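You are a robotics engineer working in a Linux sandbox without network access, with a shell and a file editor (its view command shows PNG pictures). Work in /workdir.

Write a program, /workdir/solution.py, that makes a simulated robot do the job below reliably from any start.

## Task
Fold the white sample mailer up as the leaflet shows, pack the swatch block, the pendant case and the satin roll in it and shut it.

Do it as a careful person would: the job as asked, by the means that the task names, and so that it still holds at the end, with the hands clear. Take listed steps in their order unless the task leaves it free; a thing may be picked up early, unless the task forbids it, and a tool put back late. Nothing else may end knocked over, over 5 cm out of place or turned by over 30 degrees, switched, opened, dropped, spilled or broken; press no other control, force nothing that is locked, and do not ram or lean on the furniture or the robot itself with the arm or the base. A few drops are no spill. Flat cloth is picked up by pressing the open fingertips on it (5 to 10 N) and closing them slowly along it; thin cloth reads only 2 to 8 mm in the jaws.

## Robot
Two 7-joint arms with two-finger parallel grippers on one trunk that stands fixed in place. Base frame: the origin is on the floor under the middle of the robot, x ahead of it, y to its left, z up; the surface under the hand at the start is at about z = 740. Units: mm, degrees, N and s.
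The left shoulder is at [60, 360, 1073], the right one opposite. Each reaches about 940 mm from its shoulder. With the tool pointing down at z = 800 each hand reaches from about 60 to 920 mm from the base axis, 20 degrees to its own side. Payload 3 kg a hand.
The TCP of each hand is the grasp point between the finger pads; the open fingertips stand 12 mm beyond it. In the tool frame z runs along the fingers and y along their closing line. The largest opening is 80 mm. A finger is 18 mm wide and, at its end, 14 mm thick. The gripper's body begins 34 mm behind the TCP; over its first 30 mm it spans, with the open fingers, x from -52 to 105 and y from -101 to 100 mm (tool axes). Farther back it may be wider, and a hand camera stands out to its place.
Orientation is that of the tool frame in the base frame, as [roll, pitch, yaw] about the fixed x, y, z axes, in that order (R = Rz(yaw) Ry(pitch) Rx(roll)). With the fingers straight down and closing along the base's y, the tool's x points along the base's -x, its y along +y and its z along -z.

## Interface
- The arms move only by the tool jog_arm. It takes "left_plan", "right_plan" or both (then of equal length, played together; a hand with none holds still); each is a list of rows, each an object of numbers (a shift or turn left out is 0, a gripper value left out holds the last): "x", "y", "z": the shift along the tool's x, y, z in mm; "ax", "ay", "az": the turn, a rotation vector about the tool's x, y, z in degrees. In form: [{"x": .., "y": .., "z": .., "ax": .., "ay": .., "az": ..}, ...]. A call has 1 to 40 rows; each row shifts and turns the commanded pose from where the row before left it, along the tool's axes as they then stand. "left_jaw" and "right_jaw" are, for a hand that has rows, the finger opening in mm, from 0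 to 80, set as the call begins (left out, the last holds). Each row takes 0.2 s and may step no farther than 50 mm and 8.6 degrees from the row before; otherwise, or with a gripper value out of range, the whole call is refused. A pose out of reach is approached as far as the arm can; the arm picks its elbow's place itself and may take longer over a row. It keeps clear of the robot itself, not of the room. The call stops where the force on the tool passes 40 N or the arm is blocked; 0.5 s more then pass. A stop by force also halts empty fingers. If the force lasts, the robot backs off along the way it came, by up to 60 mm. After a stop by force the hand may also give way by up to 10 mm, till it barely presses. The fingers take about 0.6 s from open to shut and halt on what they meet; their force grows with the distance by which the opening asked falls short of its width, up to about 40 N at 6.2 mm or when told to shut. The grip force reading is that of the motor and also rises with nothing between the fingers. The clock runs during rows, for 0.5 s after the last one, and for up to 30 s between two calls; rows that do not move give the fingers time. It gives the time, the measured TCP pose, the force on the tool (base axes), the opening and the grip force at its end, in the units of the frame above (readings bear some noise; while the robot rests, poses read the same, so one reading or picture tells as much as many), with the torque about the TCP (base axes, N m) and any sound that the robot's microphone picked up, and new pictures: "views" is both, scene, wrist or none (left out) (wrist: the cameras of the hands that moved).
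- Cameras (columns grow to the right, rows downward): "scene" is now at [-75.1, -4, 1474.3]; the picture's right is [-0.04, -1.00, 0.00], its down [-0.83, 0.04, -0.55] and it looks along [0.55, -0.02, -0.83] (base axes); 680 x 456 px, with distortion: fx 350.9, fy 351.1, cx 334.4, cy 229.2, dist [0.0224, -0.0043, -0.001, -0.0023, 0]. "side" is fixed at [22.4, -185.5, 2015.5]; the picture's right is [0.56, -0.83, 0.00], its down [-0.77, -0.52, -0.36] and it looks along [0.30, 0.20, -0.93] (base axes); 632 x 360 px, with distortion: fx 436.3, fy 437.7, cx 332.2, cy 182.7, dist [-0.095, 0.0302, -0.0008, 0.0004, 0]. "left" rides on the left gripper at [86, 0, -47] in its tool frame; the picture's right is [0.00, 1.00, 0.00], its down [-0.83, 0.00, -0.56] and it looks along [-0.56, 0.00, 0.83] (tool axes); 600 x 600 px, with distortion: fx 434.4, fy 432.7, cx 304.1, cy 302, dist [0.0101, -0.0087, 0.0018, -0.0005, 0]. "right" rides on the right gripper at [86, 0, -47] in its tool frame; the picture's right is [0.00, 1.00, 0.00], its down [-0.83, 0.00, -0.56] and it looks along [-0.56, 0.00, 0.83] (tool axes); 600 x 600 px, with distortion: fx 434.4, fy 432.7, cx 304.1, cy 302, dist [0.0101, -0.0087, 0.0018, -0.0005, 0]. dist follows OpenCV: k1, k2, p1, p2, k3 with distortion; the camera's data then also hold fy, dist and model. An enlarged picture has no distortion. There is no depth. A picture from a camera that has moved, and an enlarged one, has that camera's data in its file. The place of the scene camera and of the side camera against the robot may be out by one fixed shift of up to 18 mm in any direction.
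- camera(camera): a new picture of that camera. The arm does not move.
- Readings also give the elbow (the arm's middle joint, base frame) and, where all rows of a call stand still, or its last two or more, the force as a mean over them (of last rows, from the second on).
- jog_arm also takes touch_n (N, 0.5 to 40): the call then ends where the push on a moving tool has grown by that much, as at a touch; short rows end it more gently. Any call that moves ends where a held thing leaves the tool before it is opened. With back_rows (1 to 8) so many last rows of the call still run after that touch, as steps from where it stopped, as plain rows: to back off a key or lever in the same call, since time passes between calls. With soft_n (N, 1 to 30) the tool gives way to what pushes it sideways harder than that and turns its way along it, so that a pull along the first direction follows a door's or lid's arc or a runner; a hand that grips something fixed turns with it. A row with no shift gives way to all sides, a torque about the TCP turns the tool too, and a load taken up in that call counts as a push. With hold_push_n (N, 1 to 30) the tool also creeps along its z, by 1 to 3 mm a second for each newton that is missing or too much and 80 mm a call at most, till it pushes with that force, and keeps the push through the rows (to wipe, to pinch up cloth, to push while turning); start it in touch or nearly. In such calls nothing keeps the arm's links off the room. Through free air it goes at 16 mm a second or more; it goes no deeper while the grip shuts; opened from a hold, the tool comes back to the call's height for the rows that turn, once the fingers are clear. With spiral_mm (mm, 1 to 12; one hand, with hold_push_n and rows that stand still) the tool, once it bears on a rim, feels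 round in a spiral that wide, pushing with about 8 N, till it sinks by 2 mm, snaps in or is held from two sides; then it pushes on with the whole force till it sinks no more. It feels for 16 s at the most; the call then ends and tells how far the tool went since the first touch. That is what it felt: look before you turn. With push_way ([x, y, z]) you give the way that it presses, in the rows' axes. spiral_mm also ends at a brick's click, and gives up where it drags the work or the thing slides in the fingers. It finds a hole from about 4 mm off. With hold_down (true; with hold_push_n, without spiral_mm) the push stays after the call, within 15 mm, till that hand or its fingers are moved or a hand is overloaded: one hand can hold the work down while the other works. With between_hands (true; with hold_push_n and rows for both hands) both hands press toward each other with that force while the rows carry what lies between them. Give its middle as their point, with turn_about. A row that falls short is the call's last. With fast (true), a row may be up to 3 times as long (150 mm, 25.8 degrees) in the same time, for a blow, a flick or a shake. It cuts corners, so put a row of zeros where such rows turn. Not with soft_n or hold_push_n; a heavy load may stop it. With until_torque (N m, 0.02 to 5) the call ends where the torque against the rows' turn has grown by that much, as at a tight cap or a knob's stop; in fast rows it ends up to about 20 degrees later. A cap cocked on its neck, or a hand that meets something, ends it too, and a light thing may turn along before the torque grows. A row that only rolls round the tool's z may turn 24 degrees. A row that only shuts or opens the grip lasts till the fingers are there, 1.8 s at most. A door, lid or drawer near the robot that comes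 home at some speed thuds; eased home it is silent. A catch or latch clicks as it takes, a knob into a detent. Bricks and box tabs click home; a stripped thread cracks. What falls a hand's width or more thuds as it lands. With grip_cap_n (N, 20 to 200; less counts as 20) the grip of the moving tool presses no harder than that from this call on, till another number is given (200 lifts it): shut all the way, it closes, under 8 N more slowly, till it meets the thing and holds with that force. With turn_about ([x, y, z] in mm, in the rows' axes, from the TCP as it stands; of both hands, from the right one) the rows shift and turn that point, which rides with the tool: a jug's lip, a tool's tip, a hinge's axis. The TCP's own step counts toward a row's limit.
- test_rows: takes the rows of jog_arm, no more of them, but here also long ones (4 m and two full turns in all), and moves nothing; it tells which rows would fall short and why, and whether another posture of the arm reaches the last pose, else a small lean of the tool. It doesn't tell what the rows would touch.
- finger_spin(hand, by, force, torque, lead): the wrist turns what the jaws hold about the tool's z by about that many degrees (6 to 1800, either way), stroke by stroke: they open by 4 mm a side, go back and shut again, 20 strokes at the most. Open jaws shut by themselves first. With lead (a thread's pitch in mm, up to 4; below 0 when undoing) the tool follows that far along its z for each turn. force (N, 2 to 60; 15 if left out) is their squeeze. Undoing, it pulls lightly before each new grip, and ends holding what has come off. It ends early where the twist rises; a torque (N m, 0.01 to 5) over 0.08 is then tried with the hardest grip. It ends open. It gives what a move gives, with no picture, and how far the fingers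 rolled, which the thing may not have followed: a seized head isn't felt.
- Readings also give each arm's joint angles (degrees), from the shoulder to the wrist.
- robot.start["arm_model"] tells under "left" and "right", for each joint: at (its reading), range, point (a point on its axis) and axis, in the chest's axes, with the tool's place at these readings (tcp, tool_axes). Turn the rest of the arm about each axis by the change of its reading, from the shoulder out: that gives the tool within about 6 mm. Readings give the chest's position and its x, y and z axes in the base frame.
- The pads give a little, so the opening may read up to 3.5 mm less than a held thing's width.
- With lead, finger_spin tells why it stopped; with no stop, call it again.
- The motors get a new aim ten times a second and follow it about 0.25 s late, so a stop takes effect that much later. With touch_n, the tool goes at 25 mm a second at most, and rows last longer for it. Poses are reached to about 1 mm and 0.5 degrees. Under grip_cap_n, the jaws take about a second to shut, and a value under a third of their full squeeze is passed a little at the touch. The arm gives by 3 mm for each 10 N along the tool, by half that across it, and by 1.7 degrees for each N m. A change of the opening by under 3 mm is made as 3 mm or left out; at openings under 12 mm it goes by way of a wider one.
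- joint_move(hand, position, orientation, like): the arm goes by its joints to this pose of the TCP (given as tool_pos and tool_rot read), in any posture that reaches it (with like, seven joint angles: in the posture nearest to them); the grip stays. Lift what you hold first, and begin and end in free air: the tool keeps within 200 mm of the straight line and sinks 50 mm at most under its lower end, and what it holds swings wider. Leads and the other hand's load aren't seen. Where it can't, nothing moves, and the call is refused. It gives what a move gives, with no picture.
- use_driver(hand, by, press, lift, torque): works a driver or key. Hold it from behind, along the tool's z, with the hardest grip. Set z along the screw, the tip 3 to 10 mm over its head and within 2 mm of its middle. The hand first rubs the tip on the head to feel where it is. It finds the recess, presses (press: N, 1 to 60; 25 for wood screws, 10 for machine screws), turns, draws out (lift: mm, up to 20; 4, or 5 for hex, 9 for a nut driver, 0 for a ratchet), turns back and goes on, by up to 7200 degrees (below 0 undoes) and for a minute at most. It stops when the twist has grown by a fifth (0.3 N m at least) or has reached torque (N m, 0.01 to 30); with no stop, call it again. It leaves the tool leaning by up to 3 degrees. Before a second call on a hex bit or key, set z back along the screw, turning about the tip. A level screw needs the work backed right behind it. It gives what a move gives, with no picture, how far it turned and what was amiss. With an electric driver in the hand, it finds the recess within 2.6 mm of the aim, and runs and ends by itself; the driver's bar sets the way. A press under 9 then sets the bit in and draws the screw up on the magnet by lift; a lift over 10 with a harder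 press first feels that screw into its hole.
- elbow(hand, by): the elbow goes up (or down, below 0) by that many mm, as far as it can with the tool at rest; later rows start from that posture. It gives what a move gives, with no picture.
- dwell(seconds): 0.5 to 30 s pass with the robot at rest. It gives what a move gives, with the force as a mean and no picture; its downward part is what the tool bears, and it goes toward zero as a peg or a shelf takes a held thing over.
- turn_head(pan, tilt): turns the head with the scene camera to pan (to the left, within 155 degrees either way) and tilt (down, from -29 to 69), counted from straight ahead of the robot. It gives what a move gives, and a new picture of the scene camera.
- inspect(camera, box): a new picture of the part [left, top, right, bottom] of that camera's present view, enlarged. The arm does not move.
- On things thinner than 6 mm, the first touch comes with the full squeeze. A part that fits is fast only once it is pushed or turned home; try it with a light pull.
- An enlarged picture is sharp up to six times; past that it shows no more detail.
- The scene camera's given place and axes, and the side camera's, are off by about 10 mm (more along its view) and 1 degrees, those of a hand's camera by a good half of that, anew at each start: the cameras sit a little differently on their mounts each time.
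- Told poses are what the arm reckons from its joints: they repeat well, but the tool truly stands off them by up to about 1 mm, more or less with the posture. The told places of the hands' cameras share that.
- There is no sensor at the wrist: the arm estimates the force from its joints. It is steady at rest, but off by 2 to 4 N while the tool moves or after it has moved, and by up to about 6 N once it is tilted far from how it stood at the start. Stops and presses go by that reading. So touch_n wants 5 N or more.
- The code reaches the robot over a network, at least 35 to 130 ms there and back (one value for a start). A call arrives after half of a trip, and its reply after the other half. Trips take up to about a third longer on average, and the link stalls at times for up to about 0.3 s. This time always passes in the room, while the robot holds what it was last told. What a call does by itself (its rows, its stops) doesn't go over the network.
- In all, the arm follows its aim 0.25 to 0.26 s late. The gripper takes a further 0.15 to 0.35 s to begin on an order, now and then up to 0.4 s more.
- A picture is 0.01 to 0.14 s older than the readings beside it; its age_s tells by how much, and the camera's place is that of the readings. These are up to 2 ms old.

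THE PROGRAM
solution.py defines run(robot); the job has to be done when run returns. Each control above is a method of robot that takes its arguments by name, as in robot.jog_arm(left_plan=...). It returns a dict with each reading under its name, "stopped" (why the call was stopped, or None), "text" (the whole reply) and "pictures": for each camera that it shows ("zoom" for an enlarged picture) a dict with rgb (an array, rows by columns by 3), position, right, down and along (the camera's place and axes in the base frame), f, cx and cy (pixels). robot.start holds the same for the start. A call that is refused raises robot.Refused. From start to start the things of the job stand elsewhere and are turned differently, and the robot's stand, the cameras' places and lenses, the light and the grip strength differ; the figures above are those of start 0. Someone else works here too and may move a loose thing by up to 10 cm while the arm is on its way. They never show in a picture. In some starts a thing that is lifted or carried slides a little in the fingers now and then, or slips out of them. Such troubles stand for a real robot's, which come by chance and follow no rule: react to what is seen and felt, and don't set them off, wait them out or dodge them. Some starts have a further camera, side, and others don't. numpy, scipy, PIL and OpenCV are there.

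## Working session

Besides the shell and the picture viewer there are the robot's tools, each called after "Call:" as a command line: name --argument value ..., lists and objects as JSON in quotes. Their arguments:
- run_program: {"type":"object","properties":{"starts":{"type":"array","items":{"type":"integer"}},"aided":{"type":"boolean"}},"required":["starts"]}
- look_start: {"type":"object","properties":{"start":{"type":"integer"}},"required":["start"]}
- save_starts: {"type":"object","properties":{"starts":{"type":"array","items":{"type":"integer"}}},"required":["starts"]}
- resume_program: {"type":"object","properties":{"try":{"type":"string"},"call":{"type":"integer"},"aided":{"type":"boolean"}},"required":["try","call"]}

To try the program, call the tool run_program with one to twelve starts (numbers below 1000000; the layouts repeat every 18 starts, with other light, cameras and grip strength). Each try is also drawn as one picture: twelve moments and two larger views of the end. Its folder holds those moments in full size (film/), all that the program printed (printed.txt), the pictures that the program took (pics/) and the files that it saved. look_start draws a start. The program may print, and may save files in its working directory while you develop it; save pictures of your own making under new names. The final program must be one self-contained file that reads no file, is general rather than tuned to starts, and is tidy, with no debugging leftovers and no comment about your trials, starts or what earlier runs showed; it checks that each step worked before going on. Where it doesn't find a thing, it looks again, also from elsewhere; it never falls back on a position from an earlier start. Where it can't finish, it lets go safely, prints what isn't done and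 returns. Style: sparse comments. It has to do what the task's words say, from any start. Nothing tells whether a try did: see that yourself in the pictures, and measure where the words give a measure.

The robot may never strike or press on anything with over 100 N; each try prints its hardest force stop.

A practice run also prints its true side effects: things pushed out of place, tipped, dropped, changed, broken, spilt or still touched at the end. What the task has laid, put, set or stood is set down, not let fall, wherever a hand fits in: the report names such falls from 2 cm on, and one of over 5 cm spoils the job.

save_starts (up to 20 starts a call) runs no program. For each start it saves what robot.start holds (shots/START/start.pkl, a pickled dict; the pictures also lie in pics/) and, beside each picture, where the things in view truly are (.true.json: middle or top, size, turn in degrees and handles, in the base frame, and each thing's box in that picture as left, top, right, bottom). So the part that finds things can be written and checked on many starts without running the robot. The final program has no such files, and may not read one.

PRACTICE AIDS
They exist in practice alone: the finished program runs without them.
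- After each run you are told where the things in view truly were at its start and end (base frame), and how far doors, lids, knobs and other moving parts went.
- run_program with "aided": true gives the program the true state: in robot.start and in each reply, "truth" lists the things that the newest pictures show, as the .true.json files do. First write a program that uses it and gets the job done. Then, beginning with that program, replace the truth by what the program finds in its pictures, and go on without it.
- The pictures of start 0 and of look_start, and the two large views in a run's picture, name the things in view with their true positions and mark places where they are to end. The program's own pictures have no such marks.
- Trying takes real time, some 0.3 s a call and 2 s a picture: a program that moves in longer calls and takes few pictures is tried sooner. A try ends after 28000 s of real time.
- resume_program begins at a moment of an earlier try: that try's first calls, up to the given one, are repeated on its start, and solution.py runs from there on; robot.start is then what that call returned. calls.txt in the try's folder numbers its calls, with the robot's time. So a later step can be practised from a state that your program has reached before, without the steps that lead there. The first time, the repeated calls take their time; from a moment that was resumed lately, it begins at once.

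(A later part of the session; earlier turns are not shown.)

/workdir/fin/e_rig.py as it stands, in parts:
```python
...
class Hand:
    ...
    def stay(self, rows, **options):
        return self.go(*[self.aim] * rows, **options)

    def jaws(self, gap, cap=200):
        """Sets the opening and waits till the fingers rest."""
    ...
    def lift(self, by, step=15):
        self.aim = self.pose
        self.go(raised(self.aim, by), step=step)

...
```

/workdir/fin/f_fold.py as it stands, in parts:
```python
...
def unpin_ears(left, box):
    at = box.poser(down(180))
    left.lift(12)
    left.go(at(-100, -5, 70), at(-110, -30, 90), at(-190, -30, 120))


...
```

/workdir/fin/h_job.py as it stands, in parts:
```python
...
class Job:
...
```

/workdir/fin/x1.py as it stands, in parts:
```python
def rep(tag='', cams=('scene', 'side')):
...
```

```bash
cd /workdir/fin; cat g_pack.py h_job.py; cat z_dev.py x_common.py
```

```text
# ---------------------------------------------------------------- packing

FLOOR = 3
OVER_WALL = 76


def grasp_pose(sample, spot, heading):
    """The heading is the base-frame direction of the hand's camera; it snaps to the sample's sides."""
    relative = heading - spot.yaw
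    if sample.symmetry:
        relative -= wrap(relative, sample.symmetry)
    return spot.pose((0, 0, spot.top - TABLE - sample.grip_depth), leaning(relative, sample.lean))


def berth_poser(sample, box):
    return box.poser(leaning(-90, sample.lean))


def way_to_berth(sample, grasp, box):
    """Low over the table to a place beside the box, then over the wall, clear of the open lid."""
    at = berth_poser(sample, box)
    u, v, _ = box.local(grasp[0])
    height = box.local(grasp[0] + grasp[1] @ TIP)[2]
    if u > 200:
        low = raised(grasp, 42 - height)
        gate = at(max(u, 250), -45, 42)
        way = [low, (gate[0], grasp[1]), gate, at(190, -40, OVER_WALL)]
    else:
        way = [raised(grasp, OVER_WALL - height)]
    u, v = sample.berth
    return way + [at(u, min(v, -10) - 10, OVER_WALL), at(u, v - 5, 70), at(u, v, 45)]


def pick(hand, sample, grasp):
    hand.jaws(sample.width + 16)
    hand.go(raised(grasp, 25), step=45)
    if hand.go(grasp, step=4, touch_n=10):
        raise Trouble(f'something is in the way of taking the {sample.name}')
    if abs(hand.jaws(0, cap=20) - sample.width + 1) > 4:
        raise Trouble(f'the {sample.name} is not between the fingers')


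def set_down(hand, sample, box):
    """Lowers the sample by touch; if it meets another first, tries a little nearer to the wall."""
    at, (u, v) = berth_poser(sample, box), sample.berth
    resting = FLOOR + Sample.HEIGHT - sample.grip_depth
    for shift in (0, 6, -6):
        v = sample.berth[1] + shift * np.sign(sample.berth[1])
        hand.go(at(u, v, resting + 24), carrying=True)
        hand.go(at(u, v, resting - 4), step=2, touch_n=7, carrying=True)
        if hand.tip(box)[2] < resting + 10:
            break
        hand.lift(10)
    hand.jaws(sample.width + 8)
    hand.go(at(u, v, 45), at(u, v - 10, 75), at(u, min(v, 0) - 25, 130))


def lies_packed(sample, spot, box):
    """Flat on the floor, and clear of where the wings and the tuck flap come down."""
    u, v, w = box.local(sample.rim_at(spot)).T
    return np.abs(u).max() < 86 and -56 < v.min() and v.max() < 66 and w[0] < FLOOR + Sample.HEIGHT + 9


# ---------------------------------------------------------------- the job

EARS = {side: [side + ' back ear', side + ' front ear'] for side in HANDS}
WALLS = {side: [f'{side} {part}' for part in ('outer', 'roof', 'inner')] for side in HANDS}
WINGS = ['left wing', 'right wing']


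class Job:
    def __init__(self, robot):
        self.rig = Rig(robot)
        self.left, self.right = self.rig.hands
        self.box, self.spots, self.depth = None, {}, None

    def steps(self):
        return [('find the blank and the samples', self.survey),
                ('fold the front wall up', self.raise_front),
                ('fold the back wall up', self.raise_back),
                ('fold the ears in and lock the sides', self.lock_sides),
                ('pack the samples', self.pack_all),
                ('fold the wings of the lid', self.bend_wings),
                ('shut the lid', self.shut)]

    def persist(self, action, check, tries=3):
        """Repeats the action till the check after it is passed."""
        for _ in range(tries):
            try:
                action()
            except Trouble as trouble:
                print('Backing out:', trouble)
                self.back_out()
            self.rig.park()
            passed = check()
            self.rig.park()
            if passed:
                return
        raise Trouble('it did not work in several tries')

    def back_out(self):
        """Lets go of whatever the hands hold or press, and draws them out."""
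        for hand in self.rig.hands:
            hand.aim = hand.pose
            if hand.aim[0][2] < SAFE - 50:
                try:
                    if 1 < hand.gap < 60:
                        hand.jaws(hand.gap + 16)
                    hand.slide(-40 * hand.aim[1][:, 2], 4)
                    hand.go(raised(hand.aim, max(0, TABLE + 150 - hand.aim[0][2])))
                except Trouble as trouble:
                    print('While backing out:', trouble)

    # Looking

    def assume(self, names, angle):
        self.box = self.box.folded(dict.fromkeys(names, angle))

    def look(self, unknown=(), loose=(), hand=None, target=(0, 0, 0), **place):
        """Measures the mailer's place and the named creases with a hand's camera."""
        hand, unknown = hand or self.left, dict(unknown)
        for swing in (0, 0, 20, -20):
            view = hand.view_from(self.box, target, swing=swing, **place)
            box, quality = fit_mailer(view, self.box, unknown, loose)
            if quality < .6:
                box, quality = max((box, quality), fit_mailer(view, self.box, unknown, loose, 130, 32),
                                   key=lambda fit: fit[1])
            if quality > .4:
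                shift, self.box = math.dist(box.centre, self.box.centre), box
                if shift < 50:
                    return view
        raise Trouble('the mailer cannot be made out')

    def look_at_side(self, hand, unknown=(), loose=()):
        self.look(unknown, loose, hand, (60 * hand.side, 0, 0), bearing=90 - 90 * hand.side, tilt=25, distance=380)

    def confirm(self):
        """Checks with the head camera that the mailer has not been moved since the last look."""
        view = self.rig.view('scene')
        box = search_mailer(view, self.box, 110, 5, range(-20, 21, 5))
        if math.dist(box.centre, self.box.centre) > 12 and support(view, box, window=3)[0] > 1.2 * support(view, self.box, window=3)[0]:
            raise Trouble('the mailer has been moved')

    def survey(self):
        self.rig.park()
        pan, tilt = self.rig.now['head pan, tilt']
        for turned in (0, 15, -15):
            if turned:
                self.rig.call('turn_head', pan=pan + turned, tilt=tilt)
            view = self.rig.view('scene')
            blank, quality = fit_mailer(view, search_mailer(view, Mailer((450, 130), -90), 260, 12, range(-180, 180, 5)), {})
            if quality > .35 and self.calibrate(blank):
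                break
        else:
            raise Trouble('the blank is not to be seen')
        for sample in SAMPLES:
            self.find(sample)
        x = self.box.centre[0]
        self.depth = np.clip(460, x - 15, x + 105)

    def calibrate(self, blank):
        """The flat blank, seen from several sides, tells how each camera sits."""
        views, self.rig.corrections = [], {}
        for hand, places in ((self.right, ((0, 20, 25), (70, 20, -25))), (self.left, ((-80, 15, -25), (80, 15, 25)))):
            for offset, tilt, swing in places:
                bearing = blank.bearing(hand.arm.shoulder) + offset
                view = hand.view_from(blank, (0, 80, 0), bearing, tilt, swing=swing)
                if not views:
                    blank = fit_mailer(view, blank, {}, reach=60)[0]
                views.append((hand.name, view))
            hand.park()
        blank, corrections = calibrate(views, blank)
        scene = self.rig.view('scene')
        seen = fit_mailer(scene, blank, {}, reach=60)[0]
        if min(good / max(count, 60) for good, count in (support(view, blank) for _, view in views)) < .6:
            return False
        self.box, self.rig.corrections = blank, corrections | {'scene': align(scene, seen, blank)}
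        return True

    def find(self, sample):
        """Finds a sample roughly: with the head camera, or else from above with a hand's."""
        self.rig.park()
        spot = spot_by_colour(self.rig.view('scene'), sample, TABLE + 24)
        for hand, x, y in ((self.right, 450, -230), (self.left, 450, 200), (self.right, 620, -100), (self.right, 300, -100)):
            if spot is None:
                spot = spot_by_colour(hand.view_from(Frame((x, y), 0), (0, 0, 0)), sample, TABLE + 24)
                hand.park()
        if spot is None:
            raise Trouble(f'the {sample.name} is not to be seen')
        self.spots[sample] = spot

    def board_edge(self):
        return max(spot.centre[1] for spot in self.spots.values()) + 75

    # Folding

    def carry(self, y, yaw, unknown=(), loose=(), target=(0, 0, 0)):
        """Moves the mailer by its front wall to where both hands can do the next step."""
        goal = Frame((self.depth, y), yaw)

        def action():
            hand, start = self.right, self.box
            slant = np.clip((90 - start.folds['front']) / 13, 0, 1)
            handle, R = vec(30, -71.5 - 5.5 * slant, 0), down(0, 0, -6 * slant)
            begin, end = start.point(handle), goal.point(handle)
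            # While it lies flat, the blank is first drawn away from the samples, to have room to turn.
            clear = vec(begin[0] + 10, max(begin[1] + 70, end[1] + 60), TABLE) if start.folds['back'] < 30 else begin
            way = [Frame(clear + t * (end - clear), start.yaw + t * wrap(yaw - start.yaw)).pose((0, 0, 33.5), R)
                   for t in np.linspace(0, 1, 13)]
            grip = start.pose(handle + (0, 0, 32), R)
            hand.jaws(50)
            hand.travel(raised(grip, 66), way[::6])
            hand.go(raised(grip, 30))
            if hand.go(grip, step=5, touch_n=10) or not 1.5 < hand.jaws(0, cap=20) < 5:
                raise Trouble('the front wall is not between the fingers')
            try:
                hand.go(*way, raised(way[-1], -1.5), step=15, twist=3, carrying=True)
            finally:
                spin = hand.pose[1] @ grip[1].T
                self.box = start.moved(hand.pose[0] + spin @ (start.centre - grip[0]),
                                       start.yaw + math.degrees(math.atan2(spin[1, 0], spin[0, 0])))
            hand.jaws(30)
            hand.lift(56, step=30)

        def arrived():
            return math.dist(self.box.centre, goal.centre) < 30 and abs(wrap(self.box.yaw - yaw)) < 6

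        def check():
            self.look(unknown, loose, target=target)
            return arrived()

        if not arrived():
            self.persist(action, check)

    def raise_front(self):
        def action():
            pin_for_front(self.left, self.right, self.box)
            self.confirm()
            fold_front(self.left, self.right, self.box)
            self.assume(['front'], 77)

        def check():
            self.look({'front': (0, 110)}, target=(0, 80, 0))
            return self.box.folds['front'] > 65

        self.persist(action, check)

    def raise_back(self):
        def action():
            pin_for_back(self.right, self.box)
            self.confirm()
            fold_back(self.left, self.right, self.box)
            self.assume(['back'], 66)

        def check():
            self.look({'back': (0, 100), 'lid': (-20, 25)}, ['front', 'tuck'])
            return self.box.folds['back'] > 56

        self.carry(np.clip(self.box.centre[1] + 5, 100, 260), -15, loose=['front'], target=(0, 80, 0))
        self.persist(action, check)

    def tuck_ears(self, hand, unknown, loose):
        back, front = EARS[hand.name]
        for _ in range(3):
            todo = [path(hand.side, self.box) for ear, path in ((back, back_ear_path), (front, front_ear_path))
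                    if self.box.folds[ear] < 72]
            if not todo:
                return
            fold_ears(hand, todo)
            self.assume([back, front], 89)
            self.look_at_side(hand, unknown | {back: (0, 130), front: (0, 130)}, loose)
        raise Trouble(f'the {hand.name} ears do not stay in')

    def lock_sides(self):
        left, right = self.rig.hands
        self.carry(np.clip(self.board_edge() + 275, 200, 300), -90, {'back': (45, 80)}, ['front', 'lid', 'tuck'])
        pin_side(right, self.box)
        self.look_at_side(left, loose=['back', 'front', 'lid', 'tuck'])
        self.tuck_ears(left, {'front': (55, 90), 'back': (40, 80)}, ['lid', 'tuck'])
        pin_ears(left, self.box)
        unpin_side(right, self.box)
        self.box = self.box.folded({'front': 90, 'back': 90, 'lid': -33} | dict.fromkeys(EARS['left'], 102))
        self.look_at_side(right, {'lid': (-45, 10)}, ['tuck'])
        self.tuck_ears(right, {}, ['lid', 'tuck'])
        seat_side(right, self.box, roll_side(right, self.box))
        clamp_side(right, self.box)
        unpin_ears(left, self.box)
        self.assume(WALLS['right'] + EARS['right'] + EARS['left'], 90)
        self.assume(['lid'], -20)
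        self.look_at_side(left, {'lid': (-45, 10)}, ['tuck'])
        seat_side(left, self.box, roll_side(left, self.box))
        self.assume(WALLS['left'], 90)
        for hand in (left, right):
            release_side(hand)
            hand.park()
        self.look({'lid': (-45, 10)}, ['tuck'])
        self.rig.park()

    # Packing

    def plan_grasp(self, sample):
        """The hand and heading that reach the sample and its berth, with most room for the fingers."""
        spot = self.spots[sample]
        around = np.vstack([self.box.place(EDGE_PANEL, EDGE_POINT)]
                           + [other.rim_at(place) for other, place in self.spots.items() if other is not sample])

        def cost(heading):
            room = clearance(grasp_pose(sample, spot, heading), sample.width + 16, around)
            return abs(wrap(heading - self.box.yaw + 90)) - 40 * min(room, 9)

        first = spot.yaw if sample.symmetry else self.box.yaw
        headings = sorted(first + np.arange(0, 360, sample.symmetry or 30), key=cost)
        for heading in headings:
            grasp = grasp_pose(sample, spot, heading)
            way = way_to_berth(sample, grasp, self.box)
            for hand in (self.right, self.left):
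                if hand.reaches(raised(grasp, 170), grasp, *way):
                    return hand, heading, way
        raise Trouble(f'the {sample.name} is out of reach')

    def sight(self, view, sample):
        rough = spot_by_colour(view, sample, TABLE + 24)
        return rough and spot_by_marking(view, sample, rough)

    def approach(self, sample):
        """Hovers over the sample till two looks agree on where it lies."""
        self.find(sample)
        for _ in range(4):
            hand, heading, way = self.plan_grasp(sample)
            self.rig.hands[hand is self.left].park()
            hand.jaws(80)
            grasp = grasp_pose(sample, self.spots[sample], heading)
            hand.travel(raised(grasp, 160), [grasp, *way])
            for height, tolerance in ((100, 40), (None, 8)):
                before, spot = self.spots[sample], self.sight(self.rig.view(hand.name), sample)
                if spot is None:
                    self.find(sample)
                    break
                self.spots[sample], grasp = spot, grasp_pose(sample, spot, heading)
                if math.dist(spot.centre, before.centre) > tolerance:
                    break
                if height is None:
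                    return hand, grasp
                hand.go(raised(grasp, height), step=45)
        raise Trouble(f'the {sample.name} cannot be made out')

    def pack(self, sample):
        def action():
            hand, grasp = self.approach(sample)
            pick(hand, sample, grasp)
            hand.go(*way_to_berth(sample, grasp, self.box), carrying=True)
            set_down(hand, sample, self.box)

        self.persist(action, lambda: sample not in self.unpacked(), tries=4)

    def unpacked(self):
        view = self.look({'lid': (-45, 10)}, ['tuck'])
        missing = []
        for sample in SAMPLES:
            spot = self.sight(view, sample)
            self.spots[sample] = spot or self.spots[sample]
            if not (spot and lies_packed(sample, spot, self.box)):
                missing.append(sample)
        return missing

    def pack_all(self):
        self.carry(max(190, self.board_edge() + 180), -90, {'lid': (-45, 10)}, ['tuck'])
        for sample in SAMPLES:
            self.pack(sample)

    # Shutting

    def bend_wings(self):
        def action():
            fold_wings(self.rig, self.box)
            self.assume(WINGS, 95)

        def check():
            self.look({'lid': (-45, 20)} | dict.fromkeys(WINGS, (0, 130)), ['tuck'])
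            return min(self.box.folds[wing] for wing in WINGS) > 84

        self.persist(action, check)

    def shut(self):
        def action():
            pin_box(self.right, self.box)
            bend_tuck(self.left, self.box)
            shut_lid(self.left, self.box)
            unpin_box(self.right, self.box)
            self.box = self.box.folded({'lid': 90, 'tuck': 90})

        def check():
            self.look({'lid': (-30, 92), 'tuck': (0, 100)}, tilt=35)
            return self.box.folds['lid'] > 84

        self.persist(action, check, tries=1)


def run(robot):
    job = Job(robot)
    steps = job.steps()
    for index, (_, step) in enumerate(steps):
        try:
            step()
        except Trouble as trouble:
            job.back_out()
            print(f'Stopped: {trouble}. Not done: ' + '; '.join(name for name, _ in steps[index:]) + '.')
            return
    print('The mailer is folded, packed and shut.')


# ======== development harness (not part of the final file)
import json, pickle, time, builtins
np.set_printoptions(precision=1, suppress=True, linewidth=200)
LOG = open('log.txt', 'w')
D = dict(n=0, truth={}, rig=None, job=None)
def log(*a): builtins.print(D['n'], *a, file=LOG, flush=True)
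def print(*a): log('PRINT', *a); builtins.print(*a)
TN = {'front': 'front wall', 'back': 'back wall', 'lid': 'lid', 'tuck': 'tuck flap'}
SN = {'front': 'F', 'back': 'B', 'lid': 'lid', 'tuck': 'tuck'}
for s_ in HANDS:
    for a_, b_, c_ in (('front ear', 'front ear', 'fe'), ('back ear', 'back ear', 'be'), ('wing', 'lid wing', 'w'), ('outer', 'outer wall', 'o'), ('roof', 'wall top', 't'), ('inner', 'inner wall', 'i')):
        TN[f'{s_} {a_}'] = f'{s_} {b_}'; SN[f'{s_} {a_}'] = s_[0].upper() + c_
_call = Rig.call
def call(self, name, **k):
    D['n'] += 1
    try: r = _call(self, name, **k)
    except Trouble as e: log('REFUSED', e, k.get('hand'), np.round(k.get('position', 0))); raise
    for t in r.get('truth') or []: D['truth'][t['name'].replace('white sample mailer', 'm').strip()] = dict(t, n=D['n'])
    if r.get('stopped') and 'as much as' not in r['stopped']: log('STOP', r['stopped'][:90])
    if r.get('heard'): log('HEARD', r['heard'])
    if 'out of reach' in r['text']: log('SHORT', [l for l in r['text'].split('\n') if 'out of reach' in l])
    if name == 'camera': D['pic'] = (k['camera'], r['pictures'][k['camera']])
    return r
Rig.call = call
def state():
    j = D['job']; b = j.box
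    return dict(box=b and [list(b.centre[:2]), b.yaw, b.folds], corr={k: list(v) for k, v in j.rig.corrections.items()}, depth=j.depth,
                spots={s.name: [list(p.centre[:2]), p.yaw, p.top, p.sure] for s, p in j.spots.items()}, extra={k: v for k, v in vars(j).items() if k in EXTRA})
EXTRA = ('locked',)
def dump(tag, **k):
    pickle.dump(dict(pic=D['pic'][1], hand=D['pic'][0], tag=tag, truth=D['truth'], state=state(), last={a: b for a, b in D['job'].rig.now.items() if a not in ('pictures', 'truth')}, **k), open(f"{D['n']:03d}_{tag}.pkl", 'wb'))
_fit = fit_mailer
def fit_mailer(view, guess, unknown, loose=(), reach=30, turn_reach=6):
    t0 = time.time(); m, q = _fit(view, guess, unknown, loose, reach, turn_reach); T = D['truth']; o = ''
    dump('fit', guess=[list(guess.centre[:2]), guess.yaw, guess.folds], unknown=dict(unknown), loose=list(loose))
    if 'm' in T: o = 'err %s %.1f' % (m.local(T['m']['centre'])[:2] * -1, wrap(m.yaw - T['m']['yaw']))
    for k in NAMES[1:]:
        t = T.get('m ' + TN[k]); fresh = t and t['n'] == D['n']
        if (k in unknown or k in loose) and (k != 'tuck' or abs(m.folds[k]) > 3) or fresh and abs(t['now'] - m.folds[k]) > 4: o += f" {SN[k]} {m.folds[k]:.0f}" + (f"/{t['now']:.0f}" if fresh else '')
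    log('FIT', D['pic'][0], 'q%.2f' % q, m.centre[:2].round(), round(m.yaw), 'mv', guess.local(m.centre)[:2].round(), o)
    return m, q
_marking = spot_by_marking
def spot_by_marking(view, sample, rough):
    s = _marking(view, sample, rough); t = D['truth'].get(sample.name); dump('spot')
    log('SPOT', sample.name[:6], s.centre[:2].round(), 'top %.0f' % s.top, '' if s.sure else 'ROUGH', 'box', D['job'].box.local(s.centre)[:2].round(),
        'err %s %.0f a %.0f' % ((s.centre - t['centre'])[:2], s.top - t['centre'][2] - 9, wrap(s.yaw - t['yaw'], sample.symmetry or 1)) if t else '')
    return s
_confirm = Job.confirm
def confirm(self):
    try: _confirm(self)
    finally: dump('confirm')
Job.confirm = confirm
def traced(f):
    def g(*a, **k):
        j = D['job']; log('>', f.__name__, *[x.name for x in a if isinstance(x, (Hand, Sample))])
        builtins.print(D['n'], f.__name__, json.dumps(state(), default=float), file=STATES, flush=True)
        r = f(*a, **k)
        if f.__name__ in DETAIL: log('  <', f.__name__, r, *[(h.name[0], h.tip(j.box).round(1).tolist(), h.gap) for h in a if isinstance(h, Hand)])
        return r
    g.__name__ = f.__name__
    return g
STATES = open('states.txt', 'w')
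DETAIL = ('seat_side', 'roll_side', 'pin_ears', 'pin_box', 'pick', 'clamp_side')
for f_ in 'pin_for_front fold_front pin_for_back fold_back fold_ears pin_side pin_ears roll_side seat_side clamp_side unpin_ears pick set_down fold_wings pin_box bend_tuck shut_lid'.split():
    if f_ in globals(): globals()[f_] = traced(globals()[f_])
for f_ in 'raise_front raise_back lock_sides pack_all pack bend_wings shut carry'.split(): setattr(Job, f_, traced(getattr(Job, f_)))
_init = Job.__init__
def init(self, robot):
    if 'arm_model' not in robot.start: robot.start['arm_model'] = MODEL
    _init(self, robot); D['job'] = self
    if STATE:
        self.box = Mailer(*STATE['box']); self.depth = STATE['depth']; self.rig.corrections = {k: np.array(v) for k, v in STATE['corr'].items()}
        self.spots = {s: Spot(*STATE['spots'][s.name]) for s in SAMPLES if s.name in STATE['spots']}; vars(self).update(STATE.get('extra', {})); D['n'] = CALL
Job.__init__ = init
_steps = Job.steps
def steps(self):
    S = _steps(self); N = [f.__name__ for _, f in S]
    return S[N.index(FIRST) if FIRST else 0:N.index(LAST) + 1 if LAST else None]
Job.steps = steps

def rep(tag='', cams=('scene', 'side')):
    j = D['job']; n0 = D['n']
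    for c in cams:
        try: j.rig.call('camera', camera=c)
        except Exception: pass
    T = D['truth']; o = ''
    for k in NAMES[1:]:
        t = T.get('m ' + TN[k])
        if t and t['n'] > n0 and abs(t['now']) > 2 and (k in WATCH or abs(t['now'] - 90) > 3): o += f" {SN[k]}={t['now']:.0f}"
    log(tag, '|', o, '| m', j.box.local(T['m']['centre'])[:2], *[(h.name[0], (np.array(j.rig.now[h.name + '_force']) @ j.box.R).round().tolist(), h.tip(j.box).round(1).tolist(), h.gap) for h in j.rig.hands if h.pose[0][2] < 1030])
WATCH = ('lid', 'tuck')
def watch(hand):
    go = hand.go
    def g(*p, **k):
        r = go(*p, **k); rep(len(p)); return r
    hand.go = g
```

```bash
cd /workdir; ls; ls dev | head -100; ls runs | tail -8; cat fin/x1.py; cat fin/lg; cat fin/tv.py; nproc; free -g
```

```text
__pycache__
dev
fin
pics
runs
shots
solution.py
start0
e1.py
e10.py
e11.py
e12.py
e13.py
e14.py
e15.py
e16.py
e17.py
e18.py
e19.py
e2.py
e20.py
e21.py
e22.py
e23.py
e24.py
e25.py
e26.py
e27.py
e28.py
e29.py
e3.py
e30.py
e31.py
e32.py
e33.py
e4.py
e5.py
e6.py
e7.py
e8.py
e9.py
geo.py
kin.py
lg
lib.py
mk.sh
model.py
mon.py
mv.py
old
pk.py
s_all.py
s_back.py
s_front.py
s_lid.py
s_pack.py
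s_side.py
s_trv.py
t1.py
t10.py
t2.py
t3.py
t4.py
t5.py
t6.py
t7.py
t8.py
t9.py
viz.py
078_start2
079_start2
080_start17
081_start2
081_start9
082_start9
083_start9
084_start9

def rep(tag='', cams=('scene', 'side')):
    j = D['job']; n0 = D['n']
    for c in cams:
        try: j.rig.call('camera', camera=c)
        except Exception: pass
    T = D['truth']; o = ''
    for k in NAMES[1:]:
        t = T.get('m ' + TN[k])
        if t and t['n'] > n0 and abs(t['now']) > 2 and (k in WATCH or abs(t['now'] - 90) > 3): o += f" {SN[k]}={t['now']:.0f}"
    log(tag, '|', o, '| m', j.box.local(T['m']['centre'])[:2], *[(h.name[0], (np.array(j.rig.now[h.name + '_force']) @ j.box.R).round().tolist(), h.tip(j.box).round(1).tolist(), h.gap) for h in j.rig.hands if h.pose[0][2] < 1030])
WATCH = ('lid', 'tuck')
def watch(hand):
    go = hand.go
    def g(*p, **k):
        r = go(*p, **k); rep(len(p)); return r
    hand.go = g
WATCH=('right roof','right inner','right outer')
def run(robot):
    j = Job(robot); h=j.right; box=j.box
    rep('start')
    h.stay(8, jaw=6, hold_push_n=22); rep(6)
    h.stay(8, jaw=10.5, hold_push_n=25); rep(10.5)
    for d in (1,1,1,1,-2,-2,-2,2):
        h.slide(box.R@U*d,3,hold_push_n=25); rep(d)
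#!/bin/bash
cd /workdir; for d in $(ls -d runs/* | tail -${1:-1}); do echo == $d $(tail -1 $d/calls.txt); grep -E "${2:-.}" $d/log.txt | cut -c1-190; done
import pickle,glob,sys,time,os
for f in ('a_geom','b_arm','c_see','d_item'): exec(open(f'/workdir/fin/{f}.py').read())
np.set_printoptions(precision=2,suppress=True,linewidth=200)
S0=pickle.load(open('/workdir/shots/0/start.pkl','rb'))
ARMS={h:Arm(h,S0['arm_model'][h],S0['chest position'],S0['chest axes']) for h in HANDS}
TN={'front':'front wall','back':'back wall','lid':'lid','tuck':'tuck flap'}
for s in HANDS: TN.update({s+' front ear':s+' front ear',s+' back ear':s+' back ear',s+' wing':s+' lid wing',s+' outer':s+' outer wall',s+' roof':s+' wall top',s+' inner':s+' inner wall'})
def mkview(pic,last,cam,corr=np.zeros(6)):
    v=View(pic,corr)
    for h in HANDS:
        p=np.array(last[h+'_tool_pos']); R=Rotation.from_euler('xyz',last[h+'_tool_rot'],degrees=True).as_matrix()
        B=hand_boxes(last[h+'_finger_gap'])
        for c in (B[:4] if h==cam else B): v.hide_hull(p+c@R.T)
        if h!=cam: v.hide_spheres(*ARMS[h].spheres(np.radians(last[h+'_joint angles'])))
    return v
def load(f,corr=None):
    d=pickle.load(open(f,'rb')); d['view']=mkview(d['pic'],d['last'],d['hand'],corr[d['hand']] if corr else np.zeros(6))
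    m=d['truth']['m']; d['true']=Mailer(m['centre'],m['yaw'],{k:d['truth']['m '+n]['now'] for k,n in TN.items() if 'm '+n in d['truth']})
    d['fresh']=[k for k,n in TN.items() if 'm '+n in d['truth'] and d['truth']['m '+n]['time']>=d['last']['time']-.5]
    return d
def draw(v,m,z=1):
    im=v.rgb.copy(); im[v.hidden>0]*=.6; im=cv2.resize(im,None,fx=z,fy=z,interpolation=cv2.INTER_CUBIC).clip(0,255).astype(np.uint8)
    _,_,P,O,_=visible_edges(v,m); f,n,s=find_edges(v,v.channel(0),P,O,2)
    for p,k in zip(v.project(P),s):
        if np.isfinite(k): cv2.circle(im,tuple(int(x) for x in (p+.5)*z*8-4),10,(0,255,0) if k>.5 else (255,160,0) if k>0 else (255,0,0),-1,cv2.LINE_AA,3)
    return im
def show(ims,c=3):
    from PIL import Image
    h,w=ims[0].shape[:2]; o=Image.new('RGB',(w*min(c,len(ims)),h*((len(ims)+c-1)//c)))
    for i,m in enumerate(ims): o.paste(Image.fromarray(m),(i%c*w,i//c*h))
    o.save('/workdir/pics/a.png')
def cal(run,verbose=True):
    D=[load(f) for f in sorted(glob.glob(run+'/*_cal.pkl'))]; T=D[0]['true']; t=time.time()
    m=T.moved(T.centre+(12,-9,0),T.yaw+3)
    m,sc=fit_mailer(D[0]['view'],m,{})
    e0=np.r_[T.local(m.centre)[:2],m.yaw-T.yaw]
    m,corr=calibrate([(d['hand'],d['view']) for d in D],m)
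    if verbose: print(run[-12:],'%.2f'%sc,e0,np.r_[T.local(m.centre)[:2],m.yaw-T.yaw],corr['left'],corr['right'],[('%.2f'%(lambda g,n:g/n)(*support(d['view'],m))) for d in D],'%.1fs'%(time.time()-t))
    return m,corr,D
2
               total        used        free      shared  buff/cache   available
Mem:               3           0           3           0           0           3
Swap:              0           0           0
```

View /workdir/start0/pics/000_scene.png

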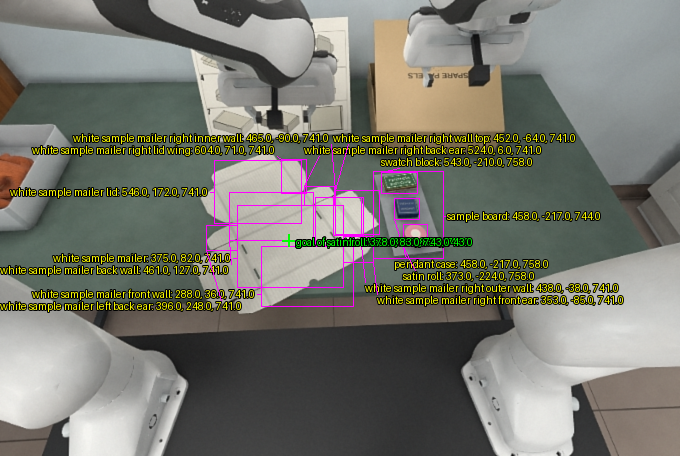

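```bash
cd /workdir; cat runs/084_start9/log.txt | cut -c1-220; echo; cut -c1-200 runs/081_start9/log.txt | sed -n 1,140p
```

```text
203 start |  Lfe=102 Lbe=104 Ro=90 Rt=68 Ri=112 | m [-0.7  0.3] ('l', [-2.0, -1.0, 23.0], [-96.1, 0.3, 47.9], 38.5) ('r', [-1.0, 2.0, 2.0], [104.3, -0.3, 19.7], 9.1)
206 6 |  Lfe=102 Lbe=104 Ro=90 Rt=68 Ri=112 | m [-0.7  0.3] ('l', [-2.0, 0.0, 22.0], [-96.1, 0.3, 47.9], 38.5) ('r', [7.0, -5.0, 23.0], [104.3, -0.2, 19.6], 9.1)
209 10.5 |  Lfe=102 Lbe=104 Ro=90 Rt=70 Ri=107 | m [-0.7  0.3] ('l', [-2.0, 0.0, 22.0], [-96.1, 0.3, 47.9], 38.5) ('r', [7.0, -6.0, 24.0], [103.3, 0.3, 11.9], 11.4)
212 1 |  Lfe=102 Lbe=104 Ro=90 Rt=70 Ri=107 | m [-0.7  0.3] ('l', [-2.0, 1.0, 21.0], [-96.1, 0.3, 47.9], 38.5) ('r', [5.0, -6.0, 26.0], [103.3, 0.4, 11.8], 11.4)
215 1 |  Lfe=102 Lbe=104 Ro=90 Rt=70 Ri=107 | m [-0.7  0.3] ('l', [-2.0, 0.0, 22.0], [-96.1, 0.3, 47.9], 38.5) ('r', [2.0, -6.0, 25.0], [103.3, 0.5, 11.8], 11.4)
218 1 |  Lfe=102 Lbe=104 Ro=90 Rt=70 Ri=107 | m [-0.7  0.3] ('l', [-2.0, 0.0, 21.0], [-96.1, 0.3, 47.9], 38.5) ('r', [-0.0, -5.0, 24.0], [103.4, 0.5, 11.8], 11.3)
221 1 |  Lfe=102 Lbe=104 Ro=90 Rt=70 Ri=107 | m [-0.7  0.3] ('l', [-2.0, 0.0, 22.0], [-96.1, 0.3, 47.9], 38.4) ('r', [-3.0, -4.0, 23.0], [103.4, 0.6, 11.8], 11.3)
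224 -2 |  Lfe=102 Lbe=104 Ro=90 Rt=70 Ri=107 | m [-0.7  0.3] ('l', [-2.0, 0.0, 21.0], [-96.1, 0.3, 47.9], 38.4) ('r', [3.0, -6.0, 27.0], [103.4, 0.6, 11.8], 11.3)
227 -2 |  Lfe=102 Lbe=104 Ro=90 Rt=70 Ri=107 | m [-0.7  0.3] ('l', [-2.0, 0.0, 21.0], [-96.1, 0.3, 47.9], 38.4) ('r', [8.0, -7.0, 27.0], [103.3, 0.7, 11.8], 11.3)
230 -2 |  Lfe=102 Lbe=104 Ro=90 Rt=70 Ri=107 | m [-0.7  0.3] ('l', [-3.0, 1.0, 21.0], [-96.1, 0.3, 47.9], 38.4) ('r', [12.0, -8.0, 26.0], [103.3, 0.8, 11.8], 11.4)
233 2 |  Lfe=102 Lbe=104 Ro=90 Rt=70 Ri=107 | m [-0.7  0.3] ('l', [-3.0, 0.0, 22.0], [-96.1, 0.3, 47.9], 38.4) ('r', [5.0, -6.0, 22.0], [103.1, 0.9, 11.9], 11.4)

5 FIT scene q0.49 [484.  49.] -101 mv [-10.  -8.] err [-2.5 17.4] -0.5
7 FIT right q0.57 [468.  56.] -101 mv [ -4. -16.] err [-6.6  1.1] 0.1
17 FIT scene q0.49 [483.  49.] -101 mv [-0. 17.] err [-2.1 17.4] -0.5
20 > raise_front
20 > pin_for_front left right
31 > fold_front left right
48 FIT left q0.97 [480.  49.] -100 mv [-0. 13.] err [-1.1  0.3] 0.2 F 75/77
49 > raise_back
49 > carry
64 FIT left q0.95 [462.  98.] -15 mv [ 2. -2.] err [-0.7 -0. ] -0.5 F 77/77
65 > pin_for_back right
73 > fold_back left right
101 FIT left q0.91 [464.  99.] -16 mv [2. 1.] err [-0.1  0.8] 0.1 F 77/77 B 72/72 lid 0/-0
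102 > lock_sides
102 > carry
116 FIT left q0.95 [458. 201.] -90 mv [-1. -2.] err [-0.9  0.2] 0.1 F 77/77 B 65/65 lid 0/-1
117 > pin_side right
127 FIT left q0.91 [458. 202.] -90 mv [-1. -0.] err [-1.7 -0.1] 0.1 F 77/77 B 65/65 lid 0/-1
127 > fold_ears left
141 FIT left q0.91 [458. 201.] -90 mv [0. 0.] err [-1.3  0. ] 0.2 F 67/71 B 64/64 lid -1/-1 Lfe 86 Lbe 89
141 > pin_ears left
155   < pin_ears None ('l', [-96.4, 1.0, 47.7], 38.0)
161 FIT right q0.81 [457. 200.] -90 mv [ 1. -1.] err [-0.1 -0.8] 0.4 lid -37/-39
161 > fold_ears right
175 FIT right q0.83 [459. 200.] -90 mv [-0.  1.] err [-0.3  0.7] -0.5 lid -35/-39 Rfe 90/89 Rbe 105/105
175 > roll_side right
199 STOP stopped in row 3 (right hand): the held thing left the tool; the commanded pose is now the
201   < roll_side 0.15749396800129034 ('r', [104.2, 0.0, 19.4], 9.1)
201 > seat_side right
207   < seat_side False ('r', [103.3, 1.1, 12.1], 11.1)
207 > clamp_side right
214   < clamp_side None ('r', [104.2, -51.6, 12.0], 9.1)
214 > unpin_ears left
220 FIT left q0.82 [458. 203.] -91 mv [-3. -1.] err [-1.3 -1.9] -0.3 lid -18/-20 Rt 90/69 Ri 90/111
220 > roll_side left
245   < roll_side 0.057493968001267604 ('l', [-105.3, 8.0, 20.1], 9.2)
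245 > seat_side left
246 HEARD click, click
247   < seat_side True ('l', [-104.7, 8.2, 9.5], 10.8)
252 HEARD click, click
257 FIT left q0.69 [459. 204.] -91 mv [-0.  1.] err [-0.6 -1. ] -0.0 lid -19/-20 Rt 90/82
258 > pack_all
258 > carry
258 > pack swatch block
263 SPOT swatch [ 398. -304.] top 768  box [509. -52.] err [0.  0.6] 1 a -0
265 SPOT swatch [ 398. -304.] top 767  box [509. -52.] err [-0.4  1. ] -0 a -0
265 > pick right swatch block
270   < pick None ('r', [508.5, -52.0, 14.9], 44.6)
271 > set_down right swatch block
279 FIT left q0.69 [459. 204.] -91 mv [0. 0.] err [-0.6 -0.8] 0.0 lid -19/-20 Rt 90/82
279 SPOT swatch [462. 248.] top 764  box [-44.   2.] err [-0.8  0.7] 3 a 0
280 > pack pendant case
285 SPOT pendan [ 482. -324.] top 768  box [527.  32.] err [0.8 0.4] 1 a -0
287 SPOT pendan [ 482. -323.] top 767  box [526.  32.] err [0.8 1. ] 0 a -0
287 > pick right pendant case
292   < pick None ('r', [525.6, 32.3, 14.8], 50.4)
293 > set_down right pendant case
301 FIT left q0.69 [459. 203.] -91 mv [1. 0.] err [ 0.3 -0.8] 0.1 lid -19/-20 Rt 90/82
301 SPOT swatch [462. 247.] top 765  box [-44.   2.] err [-0.9  0. ] 4 a 0
301 SPOT pendan [430. 164.] top 765  box [ 40. -29.] err [-1.1  1.6] 4 a -0
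302 > pack satin roll
307 SPOT satin  [ 565. -342.] top 770  box [543. 114.] err [0.6 1.6] 3 a 0
309 SPOT satin  [ 564. -342.] top 769  box [543. 113.] err [0.3 1.6] 2 a -0
309 > pick right satin roll
314   < pick None ('r', [543.9, 113.2, 18.9], 51.0)
315 STOP stopped in row 18 (right hand): the held thing left the tool; the commanded pose is now th
315 PRINT Backing out: stopped in row 18 (right hand): the held thing left the tool; the commanded pose is now the measured one
322 FIT left q0.70 [460. 203.] -91 mv [-0.  1.] err [-0.  -0.2] 0.1 lid -19/-20 Rt 90/82
322 SPOT swatch [463. 247.] top 764  box [-44.   2.] err [-0.4  0. ] 3 a 0
322 SPOT pendan [430. 164.] top 765  box [ 40. -29.] err [-0.6  1.6] 4 a -0
328 SPOT satin  [ 409. -256.] top 769  box [459. -44.] err [0.6 0.4] 2 a -0
330 SPOT satin  [ 408. -255.] top 768  box [459. -44.] err [0.2 0.8] 1 a -0
330 > pick right satin roll
335   < pick None ('r', [458.8, -42.9, 18.5], 50.8)
336 > set_down right satin roll
344 FIT left q0.69 [460. 203.] -91 mv [-0. -0.] err [-1.4 -0.5] -0.1 lid -19/-20 Rt 90/82
344 SPOT swatch [462. 247.] top 765  box [-44.   2.] err [-0.7  0. ] 4 a 0
344 SPOT pendan [430. 164.] top 765  box [ 40. -29.] err [-0.9  1.6] 4 a -0
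344 SPOT satin  [490. 162.] top 765  box [41. 31.] err [-1.   1.7] 4 a -0
345 > bend_wings
345 > fold_wings
372 FIT left q0.62 [459. 197.] -91 mv [ 6. -0.] err [-1.  -0.8] -0.3 lid -19/-19 Lw 93/93 Rw 95/95 Rt 90/82
373 > shut
373 > pin_box right
379   < pin_box None ('r', [109.6, 0.7, 55.2], 0.0)
379 > bend_tuck left
390 > shut_lid left
394 STOP stopped in row 3 (left hand): the force on the tool passed its limit at 44 N (the readings
394 PRINT Backing out: stopped in row 3 (left hand): the force on the tool passed its limit at 44 N (the readings are from after the stop); the commanded pose is now the measured one
405 FIT left q0.55 [476. 201.] -91 mv [-4. 16.] err [-1.   0.7] -0.1 lid 80/41 tuck 68/52 Rt 90/81
405 FIT left q0.55 [476. 201.] -91 mv [-4. 16.] err [-1.   0.7] -0.1 lid 81/41 tuck 68/52 Rt 90/81
406 PRINT Stopped: it did not work in several tries. Not done: shut the lid.
```

```bash
cd /workdir/fin; sed -i "s/{t\['now'\]:.0f}\"\$/{t['now']:.1f}\"/" x_common.py; head -12 x_common.py | tail -5; cp x_common.py x1.py; cat >> x1.py <<'E'
WATCH=('right roof','right inner','right outer','front','back')
def run(robot):
    j = Job(robot); h=j.right; box=j.box
    rep('start')
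    h.stay(8, jaw=6, hold_push_n=22, hold_down=True); rep(6)
    unpin_ears(j.left, box); rep('unpinned')
    for _ in range(2):
        h.stay(8, jaw=6, hold_push_n=22); rep(6)
        h.stay(8, jaw=10.5, hold_push_n=25); rep(10.5)
    h.jaws(30); rep('open'); h.lift(30); rep('up')
E
./mk run=081_start9 at=seat_side extra=x1.py
```

```text
    for k in NAMES[1:]:
        t = T.get('m ' + TN[k])
        if t and t['n'] > n0 and abs(t['now']) > 2 and (k in WATCH or abs(t['now'] - 90) > 3): o += f" {SN[k]}={t['now']:.1f}"
    log(tag, '|', o, '| m', j.box.local(T['m']['centre'])[:2], *[(h.name[0], (np.array(j.rig.now[h.name + '_force']) @ j.box.R).round().tolist(), h.tip(j.box).round(1).tolist(), h.gap) for h in j.rig.hands if h.pose[0][2] < 1030])
WATCH = ('lid', 'tuck')
resume 081_start9 201
```

Call:
resume_program --try "081_start9" --call 201 --aided true

```text
start 9: the program crashed; ended at 413 s after 16 calls; force stops 1, the hardest at 40 N; side effects: sample mailer right side is still touched; sample mailer right inner is still touched; picture: runs/085_start9/film.png
truly, at the start (base frame, mm): white sample mailer middle [466.0, 50.0, 741.0], turned -101.0 degrees; swatch block middle [398.0, -305.0, 758.0], turned 80.0 degrees; white sample mailer inside top [470.0, 50.0, 743.0], turned -101.0 degrees; pendant case middle [481.0, -324.0, 758.0], turned 73.0 degrees; satin roll middle [564.0, -344.0, 758.0], turned 77.0 degrees; white sample mailer back wall middle [562.0, 32.0, 741.0], turned to -0.0 degrees (shut 90.0, open 0.0); white sample mailer left outer wall middle [491.0, 183.0, 741.0], turned to 0.0 degrees (shut 90.0, open 0.0); white sample mailer front wall middle [370.0, 68.0, 741.0], turned to 0.0 degrees (shut 90.0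, open 0.0); white sample mailer left wall top middle [496.0, 212.0, 741.0], turned to 0.0 degrees (shut 90.0, open 0.0); sample board middle [481.0, -324.0, 744.0], turned 77.0 degrees; white sample mailer left back ear middle [586.0, 167.0, 741.0], turned to 0.0 degrees (shut 90.0, open 0.0); white sample mailer left front ear middle [396.0, 203.0, 741.0], turned to -0.0 degrees (shut 90.0, open 0.0); white sample mailer left inner wall middle [501.0, 241.0, 741.0], turned to 0.0 degrees (shut 90.0, open 0.0); white sample mailer right outer wall middle [441.0, -82.0, 741.0], turned to 0.0 degrees (shut 90.0, open 0.0); white sample mailer lid middle [657.0, 15.0, 741.0], turned to 0.0 degrees (shut 90.0, open 0.0); white sample mailer right back ear middle [536.0, -102.0, 741.0], turned to 0.0 degrees (shut 90.0, open 0.0)
truly, at the end (base frame, mm): white sample mailer middle [461.0, 201.0, 742.0], turned -91.0 degrees; swatch block middle [398.0, -305.0, 758.0], turned 80.0 degrees; white sample mailer inside top [465.0, 201.0, 743.0], turned -91.0 degrees; pendant case middle [481.0, -324.0, 758.0], turned 73.0 degrees; satin roll middle [564.0, -344.0, 758.0], turned 77.0 degrees; white sample mailer right outer wall middle [460.0, 92.0, 768.0], turned to 90.0 degrees (shut 90.0, open 0.0); white sample mailer right inner wall middle [460.0, 99.0, 771.0], turned to 109.3 degrees (shut 90.0, open 0.0); white sample mailer right wall top middle [460.0, 96.0, 796.0], turned to 70.8 degrees (shut 90.0, open 0.0); white sample mailer right front ear middle [417.0, 96.0, 770.0], turned to 89.7 degrees (shut 90.0, open 0.0); white sample mailer back wall middle [535.0, 200.0, 768.0], turned to 84.1 degrees (shut 90.0, open 0.0); white sample mailer front wall middle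 [387.0, 201.0, 768.0], turned to 84.1 degrees (shut 90.0, open 0.0); white sample mailer left front ear middle [420.0, 309.0, 770.0], turned to 85.1 degrees (shut 90.0, open 0.0); white sample mailer left inner wall middle [463.0, 395.0, 742.0], turned to -0.0 degrees (shut 90.0, open 0.0); white sample mailer left wall top middle [462.0, 366.0, 742.0], turned to -0.0 degrees (shut 90.0, open 0.0); white sample mailer left outer wall middle [462.0, 336.0, 742.0], turned to 0.3 degrees (shut 90.0, open 0.0); white sample mailer right lid wing middle [567.0, 83.0, 860.0], turned to 1.0 degrees (shut 90.0, open 0.0)
truly, parts that move: white sample mailer back wall turns from 90 (shut) to 0 (open) degrees: -0 at the start, -0 to 91.6 on the way, 84.1 at the end; white sample mailer left outer wall turns from 90 (shut) to 0 (open) degrees: 0 at the start, 0 to 0.6 on the way, 0.3 at the end; white sample mailer front wall turns from 90 (shut) to 0 (open) degrees: 0 at the start, 0 to 91.6 on the way, 84.1 at the end; white sample mailer left wall top turns from 90 (shut) to 0 (open) degrees: 0 at the start, 0 to 0 on the way, -0 at the end; white sample mailer left back ear turns from 90 (shut) to 0 (open) degrees: 0 at the start, 0 to 104.3 on the way, 92.1 at the end; white sample mailer left front ear turns from 90 (shut) to 0 (open) degrees: -0 at the start, -0 to 102.2 on the way, 85.1 at the end; white sample mailer left inner wall turns from 90 (shut) to 0 (open) degrees: 0 at the start, 0 to 0 on the way, -0 at the end; white sample mailer right outer wall turns from 90 (shut) to 0 (open) degrees: 0 at the start, 0 to 90.1 on the way, 90 at the end
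Traceback (most recent call last):
  File "solution.py", line 1802, in run
    h.stay(8, jaw=6, hold_push_n=22); rep(6)
    ~~~~~~^^^^^^^^^^^^^^^^^^^^^^^^^^
  File "solution.py", line 760, in stay
    return self.go(*[self.aim] * rows, **options)
           ~~~~~~~^^^^^^^^^^^^^^^^^^^^^^^^^^^^^^^
  File "solution.py", line 753, in go
    return self.rig.move({self: poses}, **options)
           ~~~~~~~~~~~~~^^^^^^^^^^^^^^^^^^^^^^^^^^
  File "solution.py", line 885, in move
    raise Trouble(stop)
<run_path>.Trouble: stopped in row 2 (right hand): the force on the tool passed its limit at 40 N (the readings are from after the stop); the commanded pose is now the measured one
```

```bash
cd /workdir; fin/lg 1
```

```text
== runs/085_start9 217 412.9 s jog_arm
203 start |  F=91.6 B=91.6 Lfe=102.1 Lbe=104.3 Ro=90.1 Rt=68.0 Ri=112.0 | m [-0.7  0.3] ('l', [-2.0, -1.0, 23.0], [-96.1, 0.3, 47.9], 38.5) ('r', [-1.0, 2.0, 2.0], [104.3, -0.3, 19.7], 9.1)
206 6 |  F=91.6 B=91.6 Lfe=102.2 Lbe=104.3 Ro=90.1 Rt=67.9 Ri=112.0 | m [-0.7  0.3] ('l', [-2.0, 0.0, 22.0], [-96.1, 0.3, 47.9], 38.5) ('r', [7.0, -5.0, 23.0], [104.3, -0.2, 19.6], 9.1)
206 > unpin_ears left
210 unpinned |  F=91.6 B=84.8 Lfe=85.6 Ro=90.1 Rt=68.4 Ri=111.6 | m [-1.7  0.3] ('l', [-0.0, 0.0, -0.0], [-190.2, -29.5, 119.0], 38.4) ('r', [4.0, -5.0, 22.0], [103.8, 0.6, 19.2], 9.1)
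213 6 |  F=91.6 B=84.0 Lfe=85.6 Ro=90.1 Rt=68.4 Ri=111.6 | m [-1.7  0.3] ('l', [-1.0, 0.0, -0.0], [-190.2, -29.9, 119.2], 38.4) ('r', [4.0, -5.0, 20.0], [103.8, 0.7, 19.2], 9.1)
216 10.5 |  F=84.0 B=84.0 Lfe=85.2 Ro=89.5 Rt=70.2 Ri=104.9 | m [0.3 1.3] ('l', [-1.0, 0.0, -1.0], [-190.1, -29.9, 119.2], 38.4) ('r', [6.0, -1.0, 25.0], [103.9, 2.0, 11.8], 13.0)
217 STOP stopped in row 2 (right hand): the force on the tool passed its limit at 40 N (the reading
```

```bash
cd /workdir/fin; cp x_common.py x1.py; cat >> x1.py <<'E'
WATCH=('right roof','right inner','right outer','front','back')
def run(robot):
    j = Job(robot); h=j.right; box=j.box
    for f in (14,9,5):
        j.left.stay(8, hold_push_n=f, hold_down=True); rep(f'pin {f}')
        h.stay(8, jaw=6, hold_push_n=22); rep(6)
        h.stay(8, jaw=9.2, hold_push_n=25); rep(9.2)
    h.jaws(30); rep('open'); h.lift(30); rep('up')
E
./mk run=081_start9 at=seat_side extra=x1.py
```

```text
resume 081_start9 201
```

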